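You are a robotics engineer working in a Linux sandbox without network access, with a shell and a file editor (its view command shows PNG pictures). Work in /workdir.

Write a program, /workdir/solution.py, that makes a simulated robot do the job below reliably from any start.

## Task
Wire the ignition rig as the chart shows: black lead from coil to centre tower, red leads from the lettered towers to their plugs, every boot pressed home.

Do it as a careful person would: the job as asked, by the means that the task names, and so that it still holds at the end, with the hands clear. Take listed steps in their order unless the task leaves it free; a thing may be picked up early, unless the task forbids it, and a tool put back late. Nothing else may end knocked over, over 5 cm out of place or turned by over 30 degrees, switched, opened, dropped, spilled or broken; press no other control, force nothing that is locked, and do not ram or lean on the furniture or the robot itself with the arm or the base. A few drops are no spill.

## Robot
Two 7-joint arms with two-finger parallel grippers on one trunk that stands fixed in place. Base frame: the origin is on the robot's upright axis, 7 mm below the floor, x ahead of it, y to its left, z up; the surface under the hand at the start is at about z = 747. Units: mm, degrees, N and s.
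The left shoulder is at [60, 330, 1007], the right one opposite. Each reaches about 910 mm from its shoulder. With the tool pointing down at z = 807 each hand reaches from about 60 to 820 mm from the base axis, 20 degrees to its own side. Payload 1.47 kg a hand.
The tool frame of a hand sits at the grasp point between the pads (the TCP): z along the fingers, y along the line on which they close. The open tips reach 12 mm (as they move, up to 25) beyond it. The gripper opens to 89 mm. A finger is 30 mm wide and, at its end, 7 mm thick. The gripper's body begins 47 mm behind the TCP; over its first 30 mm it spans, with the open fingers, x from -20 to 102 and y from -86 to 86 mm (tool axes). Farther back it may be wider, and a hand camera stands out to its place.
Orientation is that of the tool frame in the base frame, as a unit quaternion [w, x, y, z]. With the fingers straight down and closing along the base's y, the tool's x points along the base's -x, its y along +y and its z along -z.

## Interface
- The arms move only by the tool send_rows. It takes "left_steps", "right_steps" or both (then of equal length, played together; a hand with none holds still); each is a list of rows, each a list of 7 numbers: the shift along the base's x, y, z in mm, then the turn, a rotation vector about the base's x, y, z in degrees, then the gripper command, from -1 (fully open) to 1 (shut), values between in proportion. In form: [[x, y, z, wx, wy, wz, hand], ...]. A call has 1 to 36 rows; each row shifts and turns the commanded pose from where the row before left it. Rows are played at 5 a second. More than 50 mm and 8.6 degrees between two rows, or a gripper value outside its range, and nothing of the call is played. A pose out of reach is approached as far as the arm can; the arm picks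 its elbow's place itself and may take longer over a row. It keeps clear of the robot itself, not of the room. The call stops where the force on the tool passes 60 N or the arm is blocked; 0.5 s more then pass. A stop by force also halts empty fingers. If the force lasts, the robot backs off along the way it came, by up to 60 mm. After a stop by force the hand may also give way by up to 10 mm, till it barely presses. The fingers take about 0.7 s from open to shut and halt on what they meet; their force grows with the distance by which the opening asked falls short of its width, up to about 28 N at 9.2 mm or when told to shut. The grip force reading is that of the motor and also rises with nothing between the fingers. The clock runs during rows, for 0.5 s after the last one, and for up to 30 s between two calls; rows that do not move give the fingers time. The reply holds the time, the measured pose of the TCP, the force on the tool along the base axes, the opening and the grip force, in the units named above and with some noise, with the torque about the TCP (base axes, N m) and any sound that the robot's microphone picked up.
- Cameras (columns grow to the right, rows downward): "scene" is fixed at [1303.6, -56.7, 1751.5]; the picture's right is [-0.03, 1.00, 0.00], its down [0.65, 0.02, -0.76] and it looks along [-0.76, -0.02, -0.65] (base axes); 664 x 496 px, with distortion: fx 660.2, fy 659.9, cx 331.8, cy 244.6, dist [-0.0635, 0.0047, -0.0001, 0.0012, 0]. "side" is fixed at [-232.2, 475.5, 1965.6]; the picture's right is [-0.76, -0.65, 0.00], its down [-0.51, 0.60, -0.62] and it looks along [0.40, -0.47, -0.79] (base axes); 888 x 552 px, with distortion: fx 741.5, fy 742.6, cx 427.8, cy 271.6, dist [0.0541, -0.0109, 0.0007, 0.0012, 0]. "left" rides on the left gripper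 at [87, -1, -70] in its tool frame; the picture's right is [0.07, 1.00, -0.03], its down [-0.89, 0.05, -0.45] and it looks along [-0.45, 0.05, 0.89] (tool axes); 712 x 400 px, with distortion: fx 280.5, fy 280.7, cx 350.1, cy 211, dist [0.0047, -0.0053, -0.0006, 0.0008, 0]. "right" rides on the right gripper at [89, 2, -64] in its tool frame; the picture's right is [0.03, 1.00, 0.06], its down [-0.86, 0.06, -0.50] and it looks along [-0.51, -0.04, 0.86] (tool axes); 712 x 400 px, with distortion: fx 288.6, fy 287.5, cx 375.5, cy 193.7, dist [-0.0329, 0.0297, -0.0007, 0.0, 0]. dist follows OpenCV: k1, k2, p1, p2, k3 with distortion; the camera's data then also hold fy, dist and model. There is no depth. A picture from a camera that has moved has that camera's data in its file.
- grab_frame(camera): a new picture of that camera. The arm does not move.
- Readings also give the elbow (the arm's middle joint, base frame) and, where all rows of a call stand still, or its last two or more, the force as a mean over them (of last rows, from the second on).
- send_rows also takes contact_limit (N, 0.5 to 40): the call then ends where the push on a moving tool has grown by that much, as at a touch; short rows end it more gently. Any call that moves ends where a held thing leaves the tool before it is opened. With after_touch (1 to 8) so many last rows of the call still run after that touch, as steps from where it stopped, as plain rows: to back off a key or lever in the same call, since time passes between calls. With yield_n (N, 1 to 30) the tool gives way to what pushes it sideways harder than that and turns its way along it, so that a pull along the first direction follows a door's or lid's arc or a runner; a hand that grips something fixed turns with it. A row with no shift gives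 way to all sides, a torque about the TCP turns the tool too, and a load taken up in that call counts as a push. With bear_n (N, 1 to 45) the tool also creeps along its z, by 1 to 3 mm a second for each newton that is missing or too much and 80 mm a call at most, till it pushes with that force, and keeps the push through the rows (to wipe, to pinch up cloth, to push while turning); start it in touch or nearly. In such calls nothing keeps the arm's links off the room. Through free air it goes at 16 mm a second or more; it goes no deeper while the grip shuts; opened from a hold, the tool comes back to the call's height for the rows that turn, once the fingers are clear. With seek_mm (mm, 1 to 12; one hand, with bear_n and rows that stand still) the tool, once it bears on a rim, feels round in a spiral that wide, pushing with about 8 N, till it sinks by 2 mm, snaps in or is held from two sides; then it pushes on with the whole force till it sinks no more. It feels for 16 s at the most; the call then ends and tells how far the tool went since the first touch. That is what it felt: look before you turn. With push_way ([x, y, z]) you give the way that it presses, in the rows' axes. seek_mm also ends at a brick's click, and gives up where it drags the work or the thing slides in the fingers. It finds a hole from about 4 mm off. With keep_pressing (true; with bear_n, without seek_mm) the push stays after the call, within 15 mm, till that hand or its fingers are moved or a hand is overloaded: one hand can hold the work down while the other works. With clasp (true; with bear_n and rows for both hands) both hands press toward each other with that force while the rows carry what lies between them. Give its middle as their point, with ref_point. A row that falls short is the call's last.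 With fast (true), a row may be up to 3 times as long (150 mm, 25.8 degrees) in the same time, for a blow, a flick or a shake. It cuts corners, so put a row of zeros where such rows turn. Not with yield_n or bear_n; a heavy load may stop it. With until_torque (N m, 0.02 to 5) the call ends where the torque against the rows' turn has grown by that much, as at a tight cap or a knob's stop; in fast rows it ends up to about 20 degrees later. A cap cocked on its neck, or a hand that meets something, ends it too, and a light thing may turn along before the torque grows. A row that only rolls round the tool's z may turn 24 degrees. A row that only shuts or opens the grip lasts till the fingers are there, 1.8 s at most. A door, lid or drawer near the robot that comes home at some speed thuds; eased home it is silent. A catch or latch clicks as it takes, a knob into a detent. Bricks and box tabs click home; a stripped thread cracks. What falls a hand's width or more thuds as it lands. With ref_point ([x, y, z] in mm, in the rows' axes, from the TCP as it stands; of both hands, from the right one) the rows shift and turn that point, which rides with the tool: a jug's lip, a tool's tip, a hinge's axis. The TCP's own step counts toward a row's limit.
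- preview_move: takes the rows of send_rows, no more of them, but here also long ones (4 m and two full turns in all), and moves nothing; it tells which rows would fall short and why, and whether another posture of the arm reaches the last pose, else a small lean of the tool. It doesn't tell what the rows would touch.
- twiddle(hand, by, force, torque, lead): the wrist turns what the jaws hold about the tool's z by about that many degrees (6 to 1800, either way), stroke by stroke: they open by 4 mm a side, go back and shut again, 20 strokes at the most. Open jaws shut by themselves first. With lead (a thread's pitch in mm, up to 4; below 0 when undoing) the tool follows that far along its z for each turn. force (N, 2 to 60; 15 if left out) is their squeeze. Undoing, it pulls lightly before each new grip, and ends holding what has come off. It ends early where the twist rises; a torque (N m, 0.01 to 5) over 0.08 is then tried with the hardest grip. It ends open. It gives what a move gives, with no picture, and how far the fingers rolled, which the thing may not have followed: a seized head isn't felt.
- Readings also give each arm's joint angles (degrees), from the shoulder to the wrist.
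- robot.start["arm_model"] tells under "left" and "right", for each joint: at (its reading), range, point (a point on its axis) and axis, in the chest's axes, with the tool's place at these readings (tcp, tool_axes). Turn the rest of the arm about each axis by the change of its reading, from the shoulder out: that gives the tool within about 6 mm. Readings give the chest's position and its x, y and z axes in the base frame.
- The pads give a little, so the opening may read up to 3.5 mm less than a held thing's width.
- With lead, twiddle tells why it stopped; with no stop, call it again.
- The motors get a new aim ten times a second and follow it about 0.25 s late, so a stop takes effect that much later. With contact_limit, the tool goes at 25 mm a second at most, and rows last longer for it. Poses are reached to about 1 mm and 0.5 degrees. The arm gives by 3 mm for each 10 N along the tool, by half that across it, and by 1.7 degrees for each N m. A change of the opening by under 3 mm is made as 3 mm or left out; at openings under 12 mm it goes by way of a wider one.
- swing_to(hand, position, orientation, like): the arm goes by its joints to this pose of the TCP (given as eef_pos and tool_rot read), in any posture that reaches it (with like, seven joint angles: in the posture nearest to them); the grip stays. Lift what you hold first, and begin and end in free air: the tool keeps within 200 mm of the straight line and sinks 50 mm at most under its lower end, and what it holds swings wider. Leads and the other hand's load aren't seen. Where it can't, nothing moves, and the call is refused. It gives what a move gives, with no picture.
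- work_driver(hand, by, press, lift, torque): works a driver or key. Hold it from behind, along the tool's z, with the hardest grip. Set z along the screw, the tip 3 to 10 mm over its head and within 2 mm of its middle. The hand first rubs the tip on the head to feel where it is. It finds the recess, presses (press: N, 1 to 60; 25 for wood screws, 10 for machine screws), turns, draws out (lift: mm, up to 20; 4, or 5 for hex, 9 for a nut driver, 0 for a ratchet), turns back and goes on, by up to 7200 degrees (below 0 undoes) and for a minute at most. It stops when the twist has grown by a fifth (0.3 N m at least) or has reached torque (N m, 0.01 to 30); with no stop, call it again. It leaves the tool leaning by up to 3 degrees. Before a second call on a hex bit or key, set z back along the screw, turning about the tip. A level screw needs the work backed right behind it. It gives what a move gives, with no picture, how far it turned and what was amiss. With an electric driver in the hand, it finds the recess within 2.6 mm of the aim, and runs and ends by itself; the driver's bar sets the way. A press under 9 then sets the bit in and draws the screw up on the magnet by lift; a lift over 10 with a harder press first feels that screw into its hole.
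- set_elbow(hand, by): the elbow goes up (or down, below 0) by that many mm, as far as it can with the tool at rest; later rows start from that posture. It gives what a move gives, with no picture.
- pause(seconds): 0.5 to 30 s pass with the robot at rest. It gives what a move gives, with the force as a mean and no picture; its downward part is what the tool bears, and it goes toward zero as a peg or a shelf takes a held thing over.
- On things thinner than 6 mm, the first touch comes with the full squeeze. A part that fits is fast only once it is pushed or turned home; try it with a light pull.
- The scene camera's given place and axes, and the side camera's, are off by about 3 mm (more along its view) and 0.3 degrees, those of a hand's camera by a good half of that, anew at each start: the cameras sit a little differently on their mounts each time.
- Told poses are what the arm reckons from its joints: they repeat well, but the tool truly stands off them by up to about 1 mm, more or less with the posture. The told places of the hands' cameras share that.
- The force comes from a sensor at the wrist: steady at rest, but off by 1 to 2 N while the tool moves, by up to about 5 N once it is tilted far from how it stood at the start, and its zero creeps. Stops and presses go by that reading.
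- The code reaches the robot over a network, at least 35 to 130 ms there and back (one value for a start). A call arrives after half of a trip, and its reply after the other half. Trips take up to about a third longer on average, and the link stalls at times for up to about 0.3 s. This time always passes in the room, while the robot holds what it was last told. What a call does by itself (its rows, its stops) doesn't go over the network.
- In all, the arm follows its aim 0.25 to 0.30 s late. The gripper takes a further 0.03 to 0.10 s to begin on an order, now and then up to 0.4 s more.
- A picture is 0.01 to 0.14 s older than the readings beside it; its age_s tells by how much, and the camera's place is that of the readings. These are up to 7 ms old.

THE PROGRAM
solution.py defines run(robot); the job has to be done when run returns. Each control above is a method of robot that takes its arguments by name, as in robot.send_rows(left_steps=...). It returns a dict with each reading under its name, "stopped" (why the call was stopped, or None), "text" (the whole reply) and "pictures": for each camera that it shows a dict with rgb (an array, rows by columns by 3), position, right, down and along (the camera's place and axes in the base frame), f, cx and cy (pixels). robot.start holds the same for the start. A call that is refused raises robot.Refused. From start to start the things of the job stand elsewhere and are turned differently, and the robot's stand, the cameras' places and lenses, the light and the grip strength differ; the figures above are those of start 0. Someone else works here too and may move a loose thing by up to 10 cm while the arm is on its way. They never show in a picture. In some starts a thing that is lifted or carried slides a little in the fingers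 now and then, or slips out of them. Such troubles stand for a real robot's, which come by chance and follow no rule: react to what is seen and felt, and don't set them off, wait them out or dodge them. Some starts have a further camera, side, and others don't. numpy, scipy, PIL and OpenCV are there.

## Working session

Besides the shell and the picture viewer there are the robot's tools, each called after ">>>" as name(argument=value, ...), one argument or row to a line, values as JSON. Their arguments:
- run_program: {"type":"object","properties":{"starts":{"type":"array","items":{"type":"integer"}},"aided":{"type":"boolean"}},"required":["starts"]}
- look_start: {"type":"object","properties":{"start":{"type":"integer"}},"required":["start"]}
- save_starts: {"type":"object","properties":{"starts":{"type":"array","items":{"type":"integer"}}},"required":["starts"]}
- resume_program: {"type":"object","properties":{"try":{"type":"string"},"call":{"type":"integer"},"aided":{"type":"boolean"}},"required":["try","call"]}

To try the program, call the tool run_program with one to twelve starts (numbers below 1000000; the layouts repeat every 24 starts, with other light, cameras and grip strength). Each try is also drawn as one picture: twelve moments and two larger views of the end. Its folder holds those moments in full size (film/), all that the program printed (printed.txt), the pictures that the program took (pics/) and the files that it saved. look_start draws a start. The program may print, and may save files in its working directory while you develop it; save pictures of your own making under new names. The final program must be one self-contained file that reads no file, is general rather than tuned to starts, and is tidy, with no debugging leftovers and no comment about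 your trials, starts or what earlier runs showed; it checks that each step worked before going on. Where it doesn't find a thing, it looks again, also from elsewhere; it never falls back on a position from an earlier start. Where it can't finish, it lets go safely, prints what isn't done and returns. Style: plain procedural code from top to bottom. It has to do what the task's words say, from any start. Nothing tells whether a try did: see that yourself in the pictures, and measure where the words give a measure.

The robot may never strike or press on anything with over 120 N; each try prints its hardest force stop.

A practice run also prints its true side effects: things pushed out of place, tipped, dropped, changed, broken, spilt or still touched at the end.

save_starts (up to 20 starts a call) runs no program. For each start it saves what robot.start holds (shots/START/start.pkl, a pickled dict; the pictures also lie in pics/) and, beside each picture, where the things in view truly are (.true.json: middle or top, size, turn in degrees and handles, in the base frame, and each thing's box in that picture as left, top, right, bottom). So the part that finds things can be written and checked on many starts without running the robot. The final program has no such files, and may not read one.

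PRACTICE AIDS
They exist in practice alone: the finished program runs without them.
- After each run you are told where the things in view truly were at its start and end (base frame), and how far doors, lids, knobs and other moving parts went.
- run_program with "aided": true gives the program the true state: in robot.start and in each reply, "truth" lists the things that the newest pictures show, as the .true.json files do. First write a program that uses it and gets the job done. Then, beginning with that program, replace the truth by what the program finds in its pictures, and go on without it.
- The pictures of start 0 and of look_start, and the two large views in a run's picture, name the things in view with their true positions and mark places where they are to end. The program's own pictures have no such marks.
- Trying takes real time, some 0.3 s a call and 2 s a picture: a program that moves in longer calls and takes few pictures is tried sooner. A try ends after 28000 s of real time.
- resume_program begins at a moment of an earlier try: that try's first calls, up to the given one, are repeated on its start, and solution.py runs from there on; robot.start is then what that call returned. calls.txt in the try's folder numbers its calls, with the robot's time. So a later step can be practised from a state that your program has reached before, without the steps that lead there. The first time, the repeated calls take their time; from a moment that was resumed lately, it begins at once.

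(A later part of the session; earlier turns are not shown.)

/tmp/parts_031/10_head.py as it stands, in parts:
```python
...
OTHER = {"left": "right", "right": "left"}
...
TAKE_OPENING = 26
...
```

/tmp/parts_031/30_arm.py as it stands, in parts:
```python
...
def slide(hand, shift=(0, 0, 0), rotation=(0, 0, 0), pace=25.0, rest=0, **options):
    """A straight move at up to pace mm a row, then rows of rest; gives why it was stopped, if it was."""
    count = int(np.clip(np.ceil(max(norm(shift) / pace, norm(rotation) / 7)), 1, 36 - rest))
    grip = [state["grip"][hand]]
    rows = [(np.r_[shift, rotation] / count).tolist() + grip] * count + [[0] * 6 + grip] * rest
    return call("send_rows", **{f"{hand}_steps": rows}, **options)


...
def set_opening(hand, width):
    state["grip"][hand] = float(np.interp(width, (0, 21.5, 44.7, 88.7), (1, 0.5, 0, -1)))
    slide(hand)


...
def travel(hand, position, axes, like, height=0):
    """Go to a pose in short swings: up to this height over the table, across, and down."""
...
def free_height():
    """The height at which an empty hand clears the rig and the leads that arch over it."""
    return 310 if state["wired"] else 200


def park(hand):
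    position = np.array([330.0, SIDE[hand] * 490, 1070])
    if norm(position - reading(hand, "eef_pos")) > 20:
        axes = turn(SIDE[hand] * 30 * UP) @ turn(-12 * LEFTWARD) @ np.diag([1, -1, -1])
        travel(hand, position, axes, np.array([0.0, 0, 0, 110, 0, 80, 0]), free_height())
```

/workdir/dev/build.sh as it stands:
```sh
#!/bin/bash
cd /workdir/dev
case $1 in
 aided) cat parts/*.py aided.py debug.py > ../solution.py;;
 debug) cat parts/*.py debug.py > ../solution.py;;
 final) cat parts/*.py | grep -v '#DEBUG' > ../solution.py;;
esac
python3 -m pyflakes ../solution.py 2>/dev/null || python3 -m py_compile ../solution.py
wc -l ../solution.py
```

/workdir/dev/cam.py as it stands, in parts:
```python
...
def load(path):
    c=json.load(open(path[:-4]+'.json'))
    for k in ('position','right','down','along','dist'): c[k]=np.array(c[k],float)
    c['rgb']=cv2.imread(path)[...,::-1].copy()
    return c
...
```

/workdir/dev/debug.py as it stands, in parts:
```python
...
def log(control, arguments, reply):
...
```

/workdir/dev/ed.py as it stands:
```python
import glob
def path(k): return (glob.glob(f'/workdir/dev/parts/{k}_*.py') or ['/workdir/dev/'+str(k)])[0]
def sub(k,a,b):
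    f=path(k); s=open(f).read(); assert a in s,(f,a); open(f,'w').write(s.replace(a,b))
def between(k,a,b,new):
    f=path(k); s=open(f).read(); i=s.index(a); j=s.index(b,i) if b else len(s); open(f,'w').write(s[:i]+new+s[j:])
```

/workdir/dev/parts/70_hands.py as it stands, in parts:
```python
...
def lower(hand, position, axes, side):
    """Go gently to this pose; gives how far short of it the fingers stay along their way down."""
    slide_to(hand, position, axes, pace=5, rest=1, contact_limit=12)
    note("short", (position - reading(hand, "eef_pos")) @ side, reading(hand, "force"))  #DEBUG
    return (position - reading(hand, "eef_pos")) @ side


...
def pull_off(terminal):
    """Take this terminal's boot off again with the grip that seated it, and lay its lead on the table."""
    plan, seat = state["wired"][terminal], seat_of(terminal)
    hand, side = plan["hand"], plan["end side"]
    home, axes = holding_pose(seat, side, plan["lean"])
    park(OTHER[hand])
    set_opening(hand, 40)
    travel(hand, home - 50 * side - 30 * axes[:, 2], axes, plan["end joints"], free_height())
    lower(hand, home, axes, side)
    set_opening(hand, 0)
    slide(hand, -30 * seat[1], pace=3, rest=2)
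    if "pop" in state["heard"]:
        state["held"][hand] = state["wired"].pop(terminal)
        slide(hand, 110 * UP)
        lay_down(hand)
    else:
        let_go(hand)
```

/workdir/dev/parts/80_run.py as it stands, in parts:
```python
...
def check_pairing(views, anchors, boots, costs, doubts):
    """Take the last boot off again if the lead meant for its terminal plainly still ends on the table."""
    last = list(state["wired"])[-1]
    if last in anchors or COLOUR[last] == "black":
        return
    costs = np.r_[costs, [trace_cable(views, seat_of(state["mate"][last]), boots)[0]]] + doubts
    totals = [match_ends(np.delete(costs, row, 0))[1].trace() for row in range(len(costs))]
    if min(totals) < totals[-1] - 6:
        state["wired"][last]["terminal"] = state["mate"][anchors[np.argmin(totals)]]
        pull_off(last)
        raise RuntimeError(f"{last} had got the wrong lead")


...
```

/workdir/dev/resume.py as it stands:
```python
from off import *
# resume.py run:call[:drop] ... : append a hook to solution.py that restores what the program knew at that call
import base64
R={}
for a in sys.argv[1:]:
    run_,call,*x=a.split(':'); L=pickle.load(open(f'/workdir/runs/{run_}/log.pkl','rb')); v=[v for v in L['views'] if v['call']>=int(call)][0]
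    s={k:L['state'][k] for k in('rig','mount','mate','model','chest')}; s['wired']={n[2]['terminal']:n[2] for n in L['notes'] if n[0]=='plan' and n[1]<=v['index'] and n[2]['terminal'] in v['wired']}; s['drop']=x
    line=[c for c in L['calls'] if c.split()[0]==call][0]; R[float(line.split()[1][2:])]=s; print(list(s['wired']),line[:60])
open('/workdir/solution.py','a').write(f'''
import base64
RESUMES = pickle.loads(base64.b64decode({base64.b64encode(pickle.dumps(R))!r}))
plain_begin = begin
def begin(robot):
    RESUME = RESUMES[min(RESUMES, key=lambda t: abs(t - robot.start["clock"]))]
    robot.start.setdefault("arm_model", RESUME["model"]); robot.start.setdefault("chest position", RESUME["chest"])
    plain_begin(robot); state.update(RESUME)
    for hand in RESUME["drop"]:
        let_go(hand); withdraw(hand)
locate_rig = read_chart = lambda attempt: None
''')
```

```bash
cd /workdir/dev; for d in ../runs/033_*; do echo $d; grep -v '^ *$' $d/printed.txt | sed -n '/^[0-9]* C /,$p' | cut -c1-330; done
```

```text
../runs/033_start12001
359 C l45 c4  [-293  119   11] s0.75 m3 e3 sh1 w18(-3,-1,-0) w18(-3,-1,-0) d11 10N@2 ! 
410 B l45 c6  [-299  131   13] s0.85 m1 e2 sh1 w18(-0,-1,-1) w18(13,-9,4) d9 10N@-0 ! 
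459 D l45 c3  [-166  269   11] s0.82 m1 e1 sh0 w19(-1,-1,-2) w19(-1,-3,2) d10 12N@2 ! FOOLED 1>10WRONG 
509 A l45 c2  [-206  249   10] s0.86 m2 e1 sh0 w18(-1,-0,-1) w18(-2,-1,0) d10 11N@1 !Every boot is home.
END clock 777.3 cpu 92 wired ['coil', 'centre', '1', '2', '3', '4', 'C', 'B', 'D', 'A']
../runs/033_start14400
383 C r45 c7  [-278  145    8] s0.73 m4 e1 sh1 w19(-2,0,-1) w20(-3,1,-7) d7 32N@3 ! 3>none 
448 B r85 c22 ASIDE199 [-284  -65   44] sh0 w6(166,94,-41)Looking again: the lead has to be laid aside first.
480 B l68 c12  [-224   90    9] s0.73 m1 e1 sh-1 w18(1,-2,1) w18(1,-1,-0) d5 21N@-2 ! 
536 D l45 c4  [-96 302   9] s0.87 m2 e1 sh0 w19(-0,-1,-2) REFUSED left [ 45  -9  -8 146  27  16 126] [ 60   1   0 143  72 -19 128] [422 -16 922] : it found no way there; nothing moved rows: None 1 [-26  -9  78 151  27 -13 173] w19(-1,-1,-0) d7 21N@-0 ! FOOLED 1>none sh1 !! 596 send_rows left  popLooking again: D had got the wron
621 D r45 c3  [-216  186    8] s0.87 m1 e1 sh-0 w18(0,-0,-1) w18(-2,-1,0) d6 20N@1 ! 
677 A l45 c2  [-93 307   9] s0.87 m2 e2 sh-1 w18(1,-0,-3) w18(1,-2,-0) d7 22N@-2 !Every boot is home.
END clock 1027.8 cpu 112 wired ['coil', 'centre', '1', '2', '3', '4', 'C', 'B', 'D', 'A']
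../runs/033_start14403
372 C l45 c5  [-251  183    9] s0.87 m2 e2 sh0 w16(-2,-0,-1) w17(-1,-1,-0) d6 14N@2 ! FOOLED 3>none sh2 !! 433 send_rows left  popLooking again: C had got the wrong lead.
461 C r45 c5  [-290  118   10] s0.88 m0 e1 sh2 w17(-1,-1,-2) w17(0,-1,-2) d10 7N@0 ! 
512 B l45 c8  [-237  182   11] s0.87 m1 e2 sh2 w17(-2,-0,-3) w16(-2,-0,-0) d10 12N@2 ! 
562 D l45 c4  [-162  253    9] s0.87 m2 e2 sh1 w18(-2,-1,-2) REFUSED left [ 41  -9  -5 139   0  37 135] [ 54   1   0 146  51 -17 144] [439 -12 917] : it found no way there; nothing moved rows: None 1 [-43  -5  90 150  17 -15 176] w18(-1,-2,2) d10 8N@1 ! 
609 A l45 c2  [-118  282   10] s0.86 m0 e1 sh0 w18(-2,-2,-1) w17(-1,-2,2) d11 6N@2 !Every boot is home.
END clock 923.8 cpu 114 wired ['coil', 'centre', '1', '2', '3', '4', 'C', 'B', 'D', 'A']
../runs/033_start14405
372 C r45 c5  [-249  200   10] s0.87 m1 e1 sh1 w18(-1,-0,-0) w18(-1,0,-0) d6 10N@1 ! FOOLED 3>none sh1 !! 438 send_rows right  popLooking again: C had got the wrong lead.
467 C r45 c6  [-230  109   11] s0.77 m1 e2 sh6 sh11 sh11 sh0 sh1 w18(-3,2,-4) w18(-2,1,-2) d8 13N@2 ! 
538 B l45 c8  [-283  158    9] s0.87 m2 e2 sh-0 w18(-1,0,-4) w18(-1,-0,0) d10 10N@1 ! 
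584 D l85 c17 ASIDE0 [-190  255    9] s0.69 m3 e2 sh16 sh0 sh-1 w19(-3,-1,0)Looking again: the lead has to be laid aside first.
632 D r45 c2  [-241  246   11] s0.84 m1 e1 sh0 w19(-1,-0,-2) w19(-1,-3,3) d6 19N@1 ! !! 672 send_rows right  thud 
690 A l45 c2  [-315  253    9] s0.87 m1 e2 sh1 w19(-1,-1,-1) w19(-2,-0,0) d8 20N@2 !Every boot is home.
END clock 1079.2 cpu 111 wired ['coil', 'centre', '1', '2', '3', '4', 'C', 'B', 'D', 'A']
../runs/033_start14409
375 C l45 c4  [-285  121    9] s0.87 m1 e2 sh0 w18(2,-1,-0) w17(0,0,-2) d8 20N@-1 ! 
431 B l55 c8  [-231  187    8] s0.87 m2 e1 sh0 w18(0,-0,-1) w17(-0,-2,1) d6 20N@-1 ! 
487 D l45 c4  [-122  312    8] s0.85 m3 e1 sh-0 w18(0,0,-2) REFUSED left [ 17  -6   0 141 -17  25 139] [ 30   2   8 148  33 -18 157] [505  72 907] : it found no way there; nothing moved rows: None 1 [ 90   3 -55 150  14 -17 175] w18(1,-2,2) d7 18N@-1 ! FOOLED 1>11WRONG sh-0 !! 548 send_rows left  popLooking again: D had got the 
575 D r45 c2  [-189  254    7] s0.87 m3 e2 sh1 w17(-1,-1,-1) w17(-1,1,-0) d7 21N@1 ! 
636 A l45 c2  [-121  314    7] s0.85 m2 e2 sh-0 w18(1,-1,-2) !! 650 swing_to left  thud !! 651 swing_to left stopped (left hand): the held thing left the tool; the commanded pose  Looking again: the left arm was stopped: stopped (left hand): the held thing left the tool; the commanded pose is now the measured one.
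673 A l45 c2  [-136  310    8] s0.85 m2 e3 sh0 w18(1,-1,-1) w18(1,-3,1) d-2 d-1 d7 18N@-1 !Every boot is home.
END clock 1020.3 cpu 112 wired ['coil', 'centre', '1', '2', '3', '4', 'C', 'B', 'D', 'A']
../runs/033_start14416
371 C r45 c4  [-269  125   10] s0.85 m2 e1 sh1 w18(-1,1,-2) w18(-1,-1,0) d11 8N@2 ! 
423 B l45 c9  [-293  168   11] s0.84 m2 e1 sh0 w18(-1,-2,1) w18(-1,1,-2) d8 11N@2 ! FOOLED 2>none sh32Looking again: B had got the wrong lead.
 2>none sh33Looking again: B had got the wrong lead.
 2>none sh33Looking again: B had got the wrong lead.
 2>none sh32Looking again: B had got the wrong lead.
 2>none sh33Looking again: B had got the wrong lead.
 2>none sh33Looking again: B had got the wrong lead.
 2>none sh33Looking again: B had got the wrong lead.
 2>none sh33Looking again: B had got the wrong lead.
 2>none sh33Looking again: B had got the wrong lead.
Giving up: no attempt worked.
Not done: D, A.
END clock 958.7 cpu 126 wired ['coil', 'centre', '1', '2', '3', '4', 'C', 'B']
```

```bash
cd /workdir/dev; python - <<'E'
from ed import *
sub('80','totals[-1] - 6','totals[-1] - 3')
sub('70','''    park(OTHER[hand])
    set_opening(hand, 40)
    travel(hand, home - 50 * side - 30 * axes[:, 2], axes, plan["end joints"], free_height())
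    lower(hand, home, axes, side)
    set_opening(hand, 0)
    slide(hand, -30 * seat[1], pace=3, rest=2)
''','''    park(OTHER[hand])
    set_opening(hand, TAKE_OPENING + 2)
    travel(hand, home - 50 * side - 30 * axes[:, 2], axes, plan["end joints"], free_height())
    if lower(hand, home, axes, side) < 6:
        set_opening(hand, 0)
        slide(hand, -30 * seat[1], pace=3, rest=2)
''')
E
grep -n "^4[6-9][0-9] " ../runs/033_start14416/moves.txt | cut -c1-200 | head -32; ./build.sh debug; grep "^49[0-9] " ../runs/033_start12001/moves.txt | cut -c1-100
```

```text
370:460 t=629.2 swing_to left [44.  11.5  0.  90.6 -9.6 71.8 55.8] {} -> [489.9, -36.3, 1053.3] F[0.2, 0.3, 0.4] w25.0 q[44 11  0 90 -9 71 55]  
371:461 t=630.5 send_rows left [0. 0. 0. 0. 0. 0.] {} -> [489.9, -36.2, 1053.4] F[0.2, 0.4, 0.5] w88.5 q[44 11  0 90 -9 71 55]  
372:463 t=633.1 swing_to left [ 56.5  46.4  -0.6  43.7 -24.4  81.7  66.4] {} -> [531.8, -197.5, 1036.3] F[0.3, 0.6, 0.6] w88.5 q[ 57  45  -2  44 -23  80  66]  
373:465 t=635.5 swing_to left [ 64.5  21.8   3.9  81.5 -30.1  76.8  83.2] {} -> [385.4, -177.0, 1036.3] F[0.3, 0.5, 0.4] w88.5 q[ 64  21   3  81 -30  76  83]  
374:467 t=638.1 swing_to left [ 64.   -8.2   0.4 124.6 -45.8  60.9  95.4] {} -> [375.8, -32.7, 1027.8] F[0.2, 0.5, 0.9] w88.5 q[ 62  -8   1 124 -45  61  94]  
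375:469 t=640.2 swing_to left [ 47.8 -60.1  -0.4 159.7 -28.   60.2  68.2] {} -> [312.2, 177.3, 1033.0] F[0.1, 0.6, 0.4] w88.5 q[ 45 -60   1 159 -26  59  66]  
376:471 t=642.0 swing_to left [ 30.  -20.4  -0.  135.  -21.8  43.1  53.2] {} -> [478.7, 137.2, 1035.9] F[0.1, 0.7, 0.5] w88.5 q[ 28 -20   1 134 -21  42  52]  
377:473 t=649.0 send_rows left [0. 0. 0. 0. 0. 0.] {} -> [478.2, 137.0, 1036.1] F[0.1, 0.5, 0.6] w39.8 q[ 28 -20   1 135 -21  42  52]  
378:474 t=650.7 swing_to left [ 23.5 -11.8  -0.8 133.9   5.5  18.5 100.1] {} -> [556.7, 122.4, 1045.7] F[0.2, 0.4, 0.6] w39.8 q[ 22 -11   0 133   6  18  99]  
379:475 t=652.4 swing_to left [ 23.2   1.8   3.2 129.8  33.7  -8.9 152.4] {} -> [631.1, 118.8, 1045.5] F[0.2, 0.9, 0.5] w39.8 q[ 20   1   6 129  37  -8 148]  
380:476 t=653.5 swing_to left [ 23.7  17.8   4.  129.7  34.1 -14.6 153.2] {} -> [628.7, 118.9, 894.9] F[-0.1, 0.4, 0.4] w39.8 q[ 20  18   8 128  39 -15 147]  
381:477 t=656.2 send_rows left [ 67.5 -21.6 -20.2   0.1  -0.1  -0. ] {'contact_limit': 12} -> [665.3, 107.3, 885.0] F[-1.5, 2.2, 2.1] w39.8 q[ 24  24   3 119  40 -12 146] stopped in row 11 (left hand)
382:478 t=657.3 send_rows left [0. 0. 0. 0. 0. 0.] {} -> [665.9, 106.5, 885.5] F[0.1, 0.4, 0.4] w0.0 q[ 24  25   3 119  40 -12 146]  
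383:479 t=660.3 send_rows left [ 0.  0. 30.  0.  0.  0.] {} -> [665.9, 106.5, 915.5] F[0.0, 0.7, 0.5] w0.0 q[ 34  21  -8 119  42  -7 146]  
384:480 t=661.5 send_rows left [0. 0. 0. 0. 0. 0.] {} -> [665.9, 106.6, 915.4] F[-0.2, 0.6, 0.6] w40.2 q[ 34  21  -8 119  42  -7 146]  
385:481 t=663.2 send_rows left [-20.3   6.3  61.1   0.    0.    0. ] {} -> [645.5, 113.9, 976.2] F[0.2, 0.9, 0.3] w40.2 q[ 60  12 -37 124  32   1 158]  
386:482 t=665.0 swing_to left [ 60.7   5.2 -37.9 123.   30.1   2.8 156.6] {} -> [647.7, 112.7, 1044.9] F[0.2, 0.5, 0.3] w40.2 q[ 62   5 -39 123  29   3 157]  
387:483 t=666.8 swing_to left [ 48.2  -0.5 -21.4 114.3   8.9  39.  102.5] {} -> [566.3, 56.3, 1048.9] F[0.0, 0.3, 0.3] w40.2 q[ 59   0 -32 114   8  39 102]  
388:484 t=668.5 swing_to left [ 40.8   3.2   0.  101.1  -9.3  69.1  52.9] {} -> [478.3, 12.1, 1052.8] F[0.4, 0.3, 0.8] w40.2 q[ 45   3  -4 100  -8  69  52]  
389:485 t=669.7 send_rows left [0. 0. 0. 0. 0. 0.] {} -> [478.1, 12.0, 1052.8] F[0.4, 0.4, 0.7] w88.5 q[ 45   3  -4 100  -8  69  52]  
390:487 t=672.5 swing_to left [ 54.9  46.8  -1.8  41.2 -22.3  87.1  61.7] {} -> [539.7, -168.5, 1040.4] F[0.2, 0.4, 0.3] w88.5 q[ 55  47  -4  39 -19  87  60]  
391:489 t=674.7 swing_to left [ 64.3  11.4   2.3  95.8 -29.7  72.6  83.6] {} -> [374.0, -127.9, 1036.0] F[0.2, 0.5, 0.7] w88.5 q[ 64  11   1  95 -29  72  83]  
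392:491 t=676.4 swing_to left [ 62.6 -17.7   0.  133.9 -45.9  59.9  94. ] {} -> [364.5, 16.7, 1028.1] F[0.1, 0.6, 0.6] w88.5 q[ 61 -17   1 133 -45  59  93]  
393:493 t=678.4 swing_to left [ 51.7 -73.1  -7.2 163.4 -33.3  69.2  65.5] {} -> [300.9, 226.2, 1032.9] F[0.4, 0.5, 0.3] w88.5 q[ 53 -73  -8 163 -34  69  66]  
394:495 t=680.2 swing_to left [ 24.1 -27.3   0.  141.  -18.3  42.   45.3] {} -> [466.7, 185.6, 1035.7] F[0.0, 0.8, 0.3] w88.5 q[ 24 -27   0 140 -18  42  45]  
395:497 t=686.7 send_rows left [0. 0. 0. 0. 0. 0.] {} -> [466.6, 185.9, 1035.7] F[0.2, 0.7, 0.4] w39.8 q[ 24 -27   0 140 -18  42  45]  
396:498 t=688.5 swing_to left [ 21.5 -14.8  -1.1 137.1   7.   17.8  96.6] {} -> [551.2, 147.2, 1046.1] F[0.2, 0.2, 0.3] w39.8 q[ 18 -14   2 136   8  18  95]  
397:499 t=690.3 swing_to left [ 23.2   1.8   3.2 129.8  33.7  -8.9 152.4] {} -> [630.8, 117.4, 1046.2] F[0.4, 0.5, 0.5] w39.8 q[ 18   1   8 129  34  -8 151]  
1503 ../solution.py
490 t=684.8 send_rows left [-16.9  21.1   7.1   0.    0.    0. ] {} -> [587.0, 21.1, 890.4] F[-0.1, 
491 t=686.8 send_rows left [-49.7  62.   49.5   0.    0.    0. ] {} -> [537.1, 83.4, 940.4] F[0.1, -
492 t=688.0 swing_to left [ 24.8 -12.6   1.1 133.6  72.   20.2  92.1] {} -> [539.8, 82.5, 1058.8] F[
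493 t=689.6 swing_to left [ 31.9 -11.   -4.1 122.9  27.9  47.6  62.5] {} -> [478.8, 39.6, 1059.9] F[
494 t=691.2 swing_to left [ 47.   -5.6   0.  110.1 -12.7  69.2  40.9] {} -> [419.2, 10.3, 1061.2] F[
495 t=692.6 send_rows left [0. 0. 0. 0. 0. 0.] {} -> [419.2, 11.1, 1061.0] F[-0.2, -0.3, -0.3] w88.8
497 t=694.1 swing_to left [ 64.3  20.    2.4  82.7 -28.7  73.4  63.1] {} -> [394.5, -178.5, 1049.3] 
499 t=696.0 swing_to left [ 65.  -12.   10.8 122.  -30.2  67.2  76.6] {} -> [263.9, -66.9, 1044.7] F
```

```bash
cd /workdir/dev; python - <<'E'
from ed import *
sub('70','''    travel(hand, home - 50 * side - 30 * axes[:, 2], axes, plan["end joints"], free_height())
    if lower(hand, home, axes, side) < 6:
''','''    travel(hand, home - 70 * side - 34 * seat[1], axes, plan["end joints"], free_height())
    if lower(hand, home - 24 * seat[1], axes, side) < 6 and lower(hand, home, axes, seat[1]) < 10:
''')
E
./build.sh debug; python resume.py 033_start14416:461 033_start12001:495 033_start14403:$(grep -n "" ../runs/033_start14403/moves.txt | awk -F'[: ]' '$2>405 && $2<425 && $4=="swing_to"{print $2}' | sed -n 3p); python - <<'E'
import pickle
for r in ('033_start14416','033_start12001','033_start14403'):
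    L=pickle.load(open(f'/workdir/runs/{r}/log.pkl','rb')); print(r,[(v['call'],len(v['wired'])) for v in L['views'] if 'survey' in v['where']][::6])
E
```

```text
1503 ../solution.py
['coil', 'centre', '1', '2', '3', '4', 'C'] 461 t=630.5 send_rows left [0. 0. 0. 0. 0. 0.] {} -> [489.9,
['coil', 'centre', '1', '2', '3', '4', 'C', 'B', 'D'] 495 t=692.6 send_rows left [0. 0. 0. 0. 0. 0.] {} -> [419.2,
['coil', 'centre', '1', '2', '3', '4'] 411 t=585.0 swing_to left [ 63.   11.5   0.3  91.8 -23.5  77
033_start14416 [(66, 0), (161, 2), (211, 3), (259, 4), (307, 5), (359, 6), (413, 7), (462, 8), (486, 8), (510, 8), (534, 8), (558, 8), (582, 8), (606, 8), (630, 8), (654, 8)]
033_start12001 [(64, 0), (158, 2), (205, 3), (251, 4), (297, 5), (346, 6), (397, 7), (446, 8), (496, 9), (544, 10)]
033_start14403 [(61, 0), (143, 2), (186, 3), (231, 4), (276, 5), (313, 5), (360, 6), (414, 7), (447, 6), (500, 7), (550, 8), (597, 9), (643, 10)]
```

```bash
cd /workdir/dev; python - <<'E'
from ed import *
sub('resume.py',"    s={k:L['state']","    [n[2] for n in L['notes'] if n[0]=='plan' and n[1]<=v['index']][-1]['terminal']=v['wired'][-1]\n    s={k:L['state']")
E
./build.sh debug; python resume.py 033_start14416:461 033_start12001:495 033_start14403:413; for a in 14416:630.5 12001:692.6; do grep " ${a#*:} s" ../runs/033_start${a%:*}/calls.txt; done; grep " 58[4-8].. s" ../runs/033_start14403/calls.txt
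```

```text
1503 ../solution.py
['coil', 'centre', '1', '2', '3', '4', 'C', 'B'] 461 t=630.5 send_rows left [0. 0. 0. 0. 0. 0.] {} -> [489.9,
['coil', 'centre', '1', '2', '3', '4', 'C', 'B', 'D'] 495 t=692.6 send_rows left [0. 0. 0. 0. 0. 0.] {} -> [419.2,
['coil', 'centre', '1', '2', '3', '4', 'C'] 413 t=588.0 send_rows left [0. 0. 0. 0. 0. 0.] {} -> [327.2,
461 630.5 s send_rows
495 692.6 s send_rows
496 692.6 s grab_frame
411 585.0 s swing_to
412 586.6 s swing_to
413 588.0 s send_rows
414 588.1 s grab_frame
```

>>> resume_program(
  try="033_start14416",
  call=461,
  aided=true,
)

```text
start 14416: the program ran to its end; ended at 1109 s after 364 calls; force stops 0; side effects: none; picture: runs/034_start14416/film.png
truly, at the start (base frame, mm): black ignition lead middle [581.0, -41.0, 745.0]; black lead boot middle [507.0, 91.0, 745.0], turned 28.0 degrees; black lead boot middle [632.0, -183.0, 746.0], turned 3.0 degrees; red ignition lead middle [540.0, -144.0, 743.0]; red lead boot middle [419.0, 82.0, 745.0], turned 17.0 degrees; red lead boot middle [656.0, -373.0, 745.0], turned -153.0 degrees; red ignition lead middle [475.0, -3.0, 745.0]; red lead boot middle [389.0, 238.0, 745.0], turned 23.0 degrees; red lead boot middle [525.0, -254.0, 745.0], turned 2.0 degrees; red ignition lead middle [519.0, -133.0, 740.0]; red lead boot middle [463.0, 118.0, 745.0], turned 12.0 degrees; red lead boot middle [570.0, -385.0, 745.0], turned 12.0 degrees; red ignition lead middle [574.0, 0.0, 740.0]; red lead boot middle [479.0, 239.0, 745.0], turned 21.0 degrees; red lead boot middle [665.0, -241.0, 745.0], turned 20.0 degrees
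truly, at the end (base frame, mm): black ignition lead middle [691.0, 120.0, 955.0]; black lead boot middle [669.0, 183.0, 873.0], turned -77.0 degrees; black lead boot middle [698.0, 61.0, 881.0], turned -63.0 degrees; red ignition lead middle [629.0, -74.0, 901.0]; red lead boot middle [679.0, 32.0, 869.0], turned -154.0 degrees; red lead boot middle [702.0, -123.0, 786.0], turned -77.0 degrees; red ignition lead middle [654.0, -108.0, 884.0]; red lead boot middle [727.0, 41.0, 869.0], turned 100.0 degrees; red lead boot middle [727.0, -229.0, 786.0], turned 97.0 degrees; red ignition lead middle [649.0, -53.0, 860.0]; red lead boot middle [716.0, 91.0, 869.0], turned 4.0 degrees; red lead boot middle [715.0, -176.0, 785.0], turned 105.0 degrees; red ignition lead middle [603.0, -23.0, 889.0]; red lead boot middle [668.0, 79.0, 868.0], turned -12.0 degrees; red lead boot middle [690.0, -69.0, 786.0], turned 105.0 degrees
```

>>> resume_program(
  try="033_start12001",
  call=495,
  aided=true,
)

```text
start 12001: the program ran to its end; ended at 912 s after 159 calls; force stops 0; side effects: none; picture: runs/035_start12001/film.png
truly, at the start (base frame, mm): black ignition lead middle [589.0, 101.0, 759.0]; black lead boot middle [664.0, 233.0, 760.0], turned -37.0 degrees; black lead boot middle [496.0, -18.0, 759.0], turned -41.0 degrees; red ignition lead middle [321.0, -34.0, 754.0]; red lead boot middle [401.0, 207.0, 759.0], turned -25.0 degrees; red lead boot middle [308.0, -286.0, 759.0], turned 9.0 degrees; red ignition lead middle [376.0, 28.0, 757.0]; red lead boot middle [399.0, 279.0, 759.0], turned -36.0 degrees; red lead boot middle [356.0, -227.0, 759.0], turned -10.0 degrees; red ignition lead middle [555.0, -155.0, 761.0];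 red lead boot middle [516.0, 89.0, 760.0], turned 13.0 degrees; red lead boot middle [476.0, -384.0, 760.0], turned -55.0 degrees; red ignition lead middle [455.0, -1.0, 754.0]; red lead boot middle [498.0, 253.0, 759.0], turned -10.0 degrees; red lead boot middle [406.0, -253.0, 759.0], turned -10.0 degrees
truly, at the end (base frame, mm): black ignition lead middle [672.0, 60.0, 969.0]; black lead boot middle [676.0, 124.0, 887.0], turned -53.0 degrees; black lead boot middle [647.0, 2.0, 895.0], turned -110.0 degrees; red ignition lead middle [528.0, -118.0, 885.0]; red lead boot middle [663.0, -27.0, 883.0], turned 71.0 degrees; red lead boot middle [544.0, -270.0, 800.0], turned 74.0 degrees; red ignition lead middle [565.0, -77.0, 896.0]; red lead boot middle [675.0, 22.0, 883.0], turned -22.0 degrees; red lead boot middle [556.0, -217.0, 800.0], turned 74.0 degrees; red ignition lead middle [529.0, -35.0, 903.0]; red lead boot middle [628.0, 33.0, 882.0], turned -1.0 degrees; red lead boot middle [582.0, -110.0, 800.0], turned 76.0 degrees; red ignition lead middle [514.0, -78.0, 899.0]; red lead boot middle [617.0, -15.0, 882.0], turned -6.0 degrees; red lead boot middle [569.0, -164.0, 799.0], turned 81.0 degrees
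```

>>> resume_program(
  try="033_start14403",
  call=413,
  aided=true,
)

```text
start 14403: the program ran to its end; ended at 935 s after 249 calls; force stops 0; side effects: none; picture: runs/036_start14403/film.png
truly, at the start (base frame, mm): black ignition lead middle [467.0, 42.0, 747.0]; black lead boot middle [512.0, 186.0, 751.0], turned -18.0 degrees; black lead boot middle [410.0, -98.0, 751.0], turned -23.0 degrees; red ignition lead middle [241.0, -158.0, 746.0]; red lead boot middle [283.0, 93.0, 751.0], turned -18.0 degrees; red lead boot middle [220.0, -413.0, 751.0], turned -5.0 degrees; red ignition lead middle [309.0, -31.0, 746.0]; red lead boot middle [340.0, 223.0, 751.0], turned -7.0 degrees; red lead boot middle [293.0, -286.0, 751.0], turned 3.0 degrees; red ignition lead middle [381.0, -23.0, 746.0]; red lead boot middle [423.0, 229.0, 751.0], turned -7.0 degrees; red lead boot middle [316.0, -270.0, 751.0], turned -16.0 degrees; red ignition lead middle [450.0, -125.0, 749.0]; red lead boot middle [429.0, 129.0, 752.0], turned -168.0 degrees; red lead boot middle [424.0, -377.0, 751.0], turned -15.0 degrees
truly, at the end (base frame, mm): black ignition lead middle [564.0, 10.0, 959.0]; black lead boot middle [562.0, 74.0, 878.0], turned -56.0 degrees; black lead boot middle [551.0, -51.0, 885.0], turned -96.0 degrees; red ignition lead middle [455.0, -194.0, 890.0]; red lead boot middle [571.0, -78.0, 874.0], turned 86.0 degrees; red lead boot middle [489.0, -334.0, 794.0], turned 74.0 degrees; red ignition lead middle [470.0, -143.0, 885.0]; red lead boot middle [576.0, -28.0, 873.0], turned -14.0 degrees; red lead boot middle [493.0, -280.0, 793.0], turned 79.0 degrees; red ignition lead middle [429.0, -146.0, 893.0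]; red lead boot middle [523.0, -72.0, 873.0], turned 13.0 degrees; red lead boot middle [499.0, -226.0, 792.0], turned 85.0 degrees; red ignition lead middle [433.0, -103.0, 893.0]; red lead boot middle [528.0, -23.0, 873.0], turned -71.0 degrees; red lead boot middle [504.0, -171.0, 792.0], turned 85.0 degrees
```

```bash
cd /workdir/dev; for d in ../runs/03[4-9]_*; do echo $d; grep -v '^ *$' $d/printed.txt | cut -c1-330; done
```

```text
../runs/034_start14416
 2>none sh5 sh0 !! 22 send_rows left  pop !! 23 send_rows left  popLooking again: B had got the wrong lead.
 seated centre 0.35Looking again: the boot on centre has come off.
 sh1 sh-0 !! 66 send_rows left  pop bl 0.80 0.68 0.00 
88 coil l45 c1  [-208  327    8] s0.85 m2 e3 sh0 w18(0,2,-2) bl 0.87 0.46 0.00 
114 centre r45 c2  [-276  -55   54] s0.90 m2 e1 sh-1 w18(1,-0,-1) w18(-0,1,-0) d6 12N@1 ! w18(1,1,-2) d7 15N@-1 ! 
193 B l45 c10  [-228  173    8] s0.76 m2 e2 sh4 sh0 sh-0 w18(-2,2,-3) w18(-2,-0,3) d8 12N@3 ! 
255 D r45 c2  [-286  217    6] s0.87 m3 e1 sh1 w18(-1,0,1) w18(-0,1,-2) d10 12N@1 ! 
309 A l45 c2  [-164  280    8] s0.86 m3 e2 sh0 w18(-1,1,-2) w18(-1,0,0) d8 16N@2 !Every boot is home.
END clock 1109.0 cpu 38 wired ['1', '2', '3', '4', 'C', 'coil', 'centre', 'B', 'D', 'A']
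../runs/035_start12001
 1>none sh0 sh-0 !! 25 send_rows left  popLooking again: D had got the wrong lead.
52 D r45 c2  [-206  248   11] s0.86 m3 e2 sh1 w18(-1,2,-4) w18(-2,-0,2) d10 11N@6 ! 
106 A l45 c2  [-135  284   10] s0.85 m3 e1 sh1 w18(1,-1,-1) w18(1,-2,1) d7 11N@-1 !Every boot is home.
END clock 911.8 cpu 20 wired ['coil', 'centre', '1', '2', '3', '4', 'C', 'B', 'D', 'A']
../runs/036_start14403
 3>none sh-2 sh0 !! 24 send_rows left  popLooking again: C had got the wrong lead.
52 C r45 c5  [-290  118   10] s0.88 m2 e2 sh2 w17(-1,-1,-1) w17(-0,-1,-1) d11 6N@1 ! 
102 B l45 c8  [-236  182   11] s0.87 m1 e3 sh-0 w17(-2,2,-3) w16(-2,-0,4) d7 14N@2 ! 
153 D l45 c4  [-163  252   11] s0.87 m0 e3 sh-0 w18(-1,-1,-3) REFUSED left [ 41  -8  -5 139  -1  37 136] [ 54   1   0 146  51 -17 144] [440 -12 917] : it found no way there; nothing moved rows: None 1 [-42  -5  90 151  16 -16 176] w18(-0,-2,2) d10 8N@0 ! 
200 A l45 c2  [-121  285   11] s0.86 m1 e2 sh-0 w18(-1,-2,-0) w18(-1,-2,2) d11 6N@2 !Every boot is home.
END clock 934.8 cpu 36 wired ['coil', 'centre', '1', '2', '3', '4', 'C', 'B', 'D', 'A']
```

```bash
cd /workdir/dev; ./build.sh final; awk 'length>120' ../solution.py; grep -n -i "debug\|truth\|pickle\|FOOLED\|note(" ../solution.py; cp ../solution.py /tmp/final_037.py; diff -r /tmp/parts_031 parts
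```

```text
1379 ../solution.py
diff -r /tmp/parts_031/70_hands.py parts/70_hands.py
34c34
<     moved, (aside, away) = boots[:, 0] - mouth, (9, 28) if colour == "red" else (70, 70)
---
>     moved, (aside, away) = boots[:, 0] - 20 * boots[:, 1] - from_rig(middle), (9, 28) if colour == "red" else (70, 70)
36c36
<     best = np.argmax(scores * same)
---
>     best = np.argmax(same * (scores - 0.2 * (norm(moved) / away) ** 2))
238,240c238,241
< def pull_off(plan):
<     """Take off again the boot that was seated by this plan, and lay its lead on the table."""
<     hand, seat, side = plan["hand"], seat_of(plan["terminal"]), plan["end side"]
---
> def pull_off(terminal):
>     """Take this terminal's boot off again with the grip that seated it, and lay its lead on the table."""
>     plan, seat = state["wired"][terminal], seat_of(terminal)
>     hand, side = plan["hand"], plan["end side"]
243,247c244,248
<     set_opening(hand, 40)
<     travel(hand, home - 50 * side - 30 * axes[:, 2], axes, plan["end joints"], free_height())
<     lower(hand, home, axes, side)
<     set_opening(hand, 0)
<     slide(hand, -30 * seat[1], pace=3, rest=2)
---
>     set_opening(hand, TAKE_OPENING + 2)
>     travel(hand, home - 70 * side - 34 * seat[1], axes, plan["end joints"], free_height())
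>     if lower(hand, home - 24 * seat[1], axes, side) < 6 and lower(hand, home, axes, seat[1]) < 10:
>         set_opening(hand, 0)
>         slide(hand, -30 * seat[1], pace=3, rest=2)
249c250
<         state["held"][hand] = state["wired"].pop(plan["terminal"])
---
>         state["held"][hand] = state["wired"].pop(terminal)
diff -r /tmp/parts_031/80_run.py parts/80_run.py
146a147,159
> def check_pairing(views, anchors, boots, costs, doubts):
>     """Take the last boot off again if the lead meant for its terminal plainly still ends on the table."""
>     last = list(state["wired"])[-1]
>     if last in anchors or COLOUR[last] == "black":
>         return
>     costs = np.r_[costs, [trace_cable(views, seat_of(state["mate"][last]), boots)[0]]] + doubts
>     totals = [match_ends(np.delete(costs, row, 0))[1].trace() for row in range(len(costs))]
>     if min(totals) < totals[-1] - 3:
>         state["wired"][last]["terminal"] = state["mate"][anchors[np.argmin(totals)]]
>         pull_off(last)
>         raise RuntimeError(f"{last} had got the wrong lead")
> 
> 
155a169
>         check_pairing(views, anchors, boots, costs, doubts)
207c221
<         pull_off(state["wired"][state["mate"][terminal]])
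---
>         pull_off(state["mate"][terminal])
```

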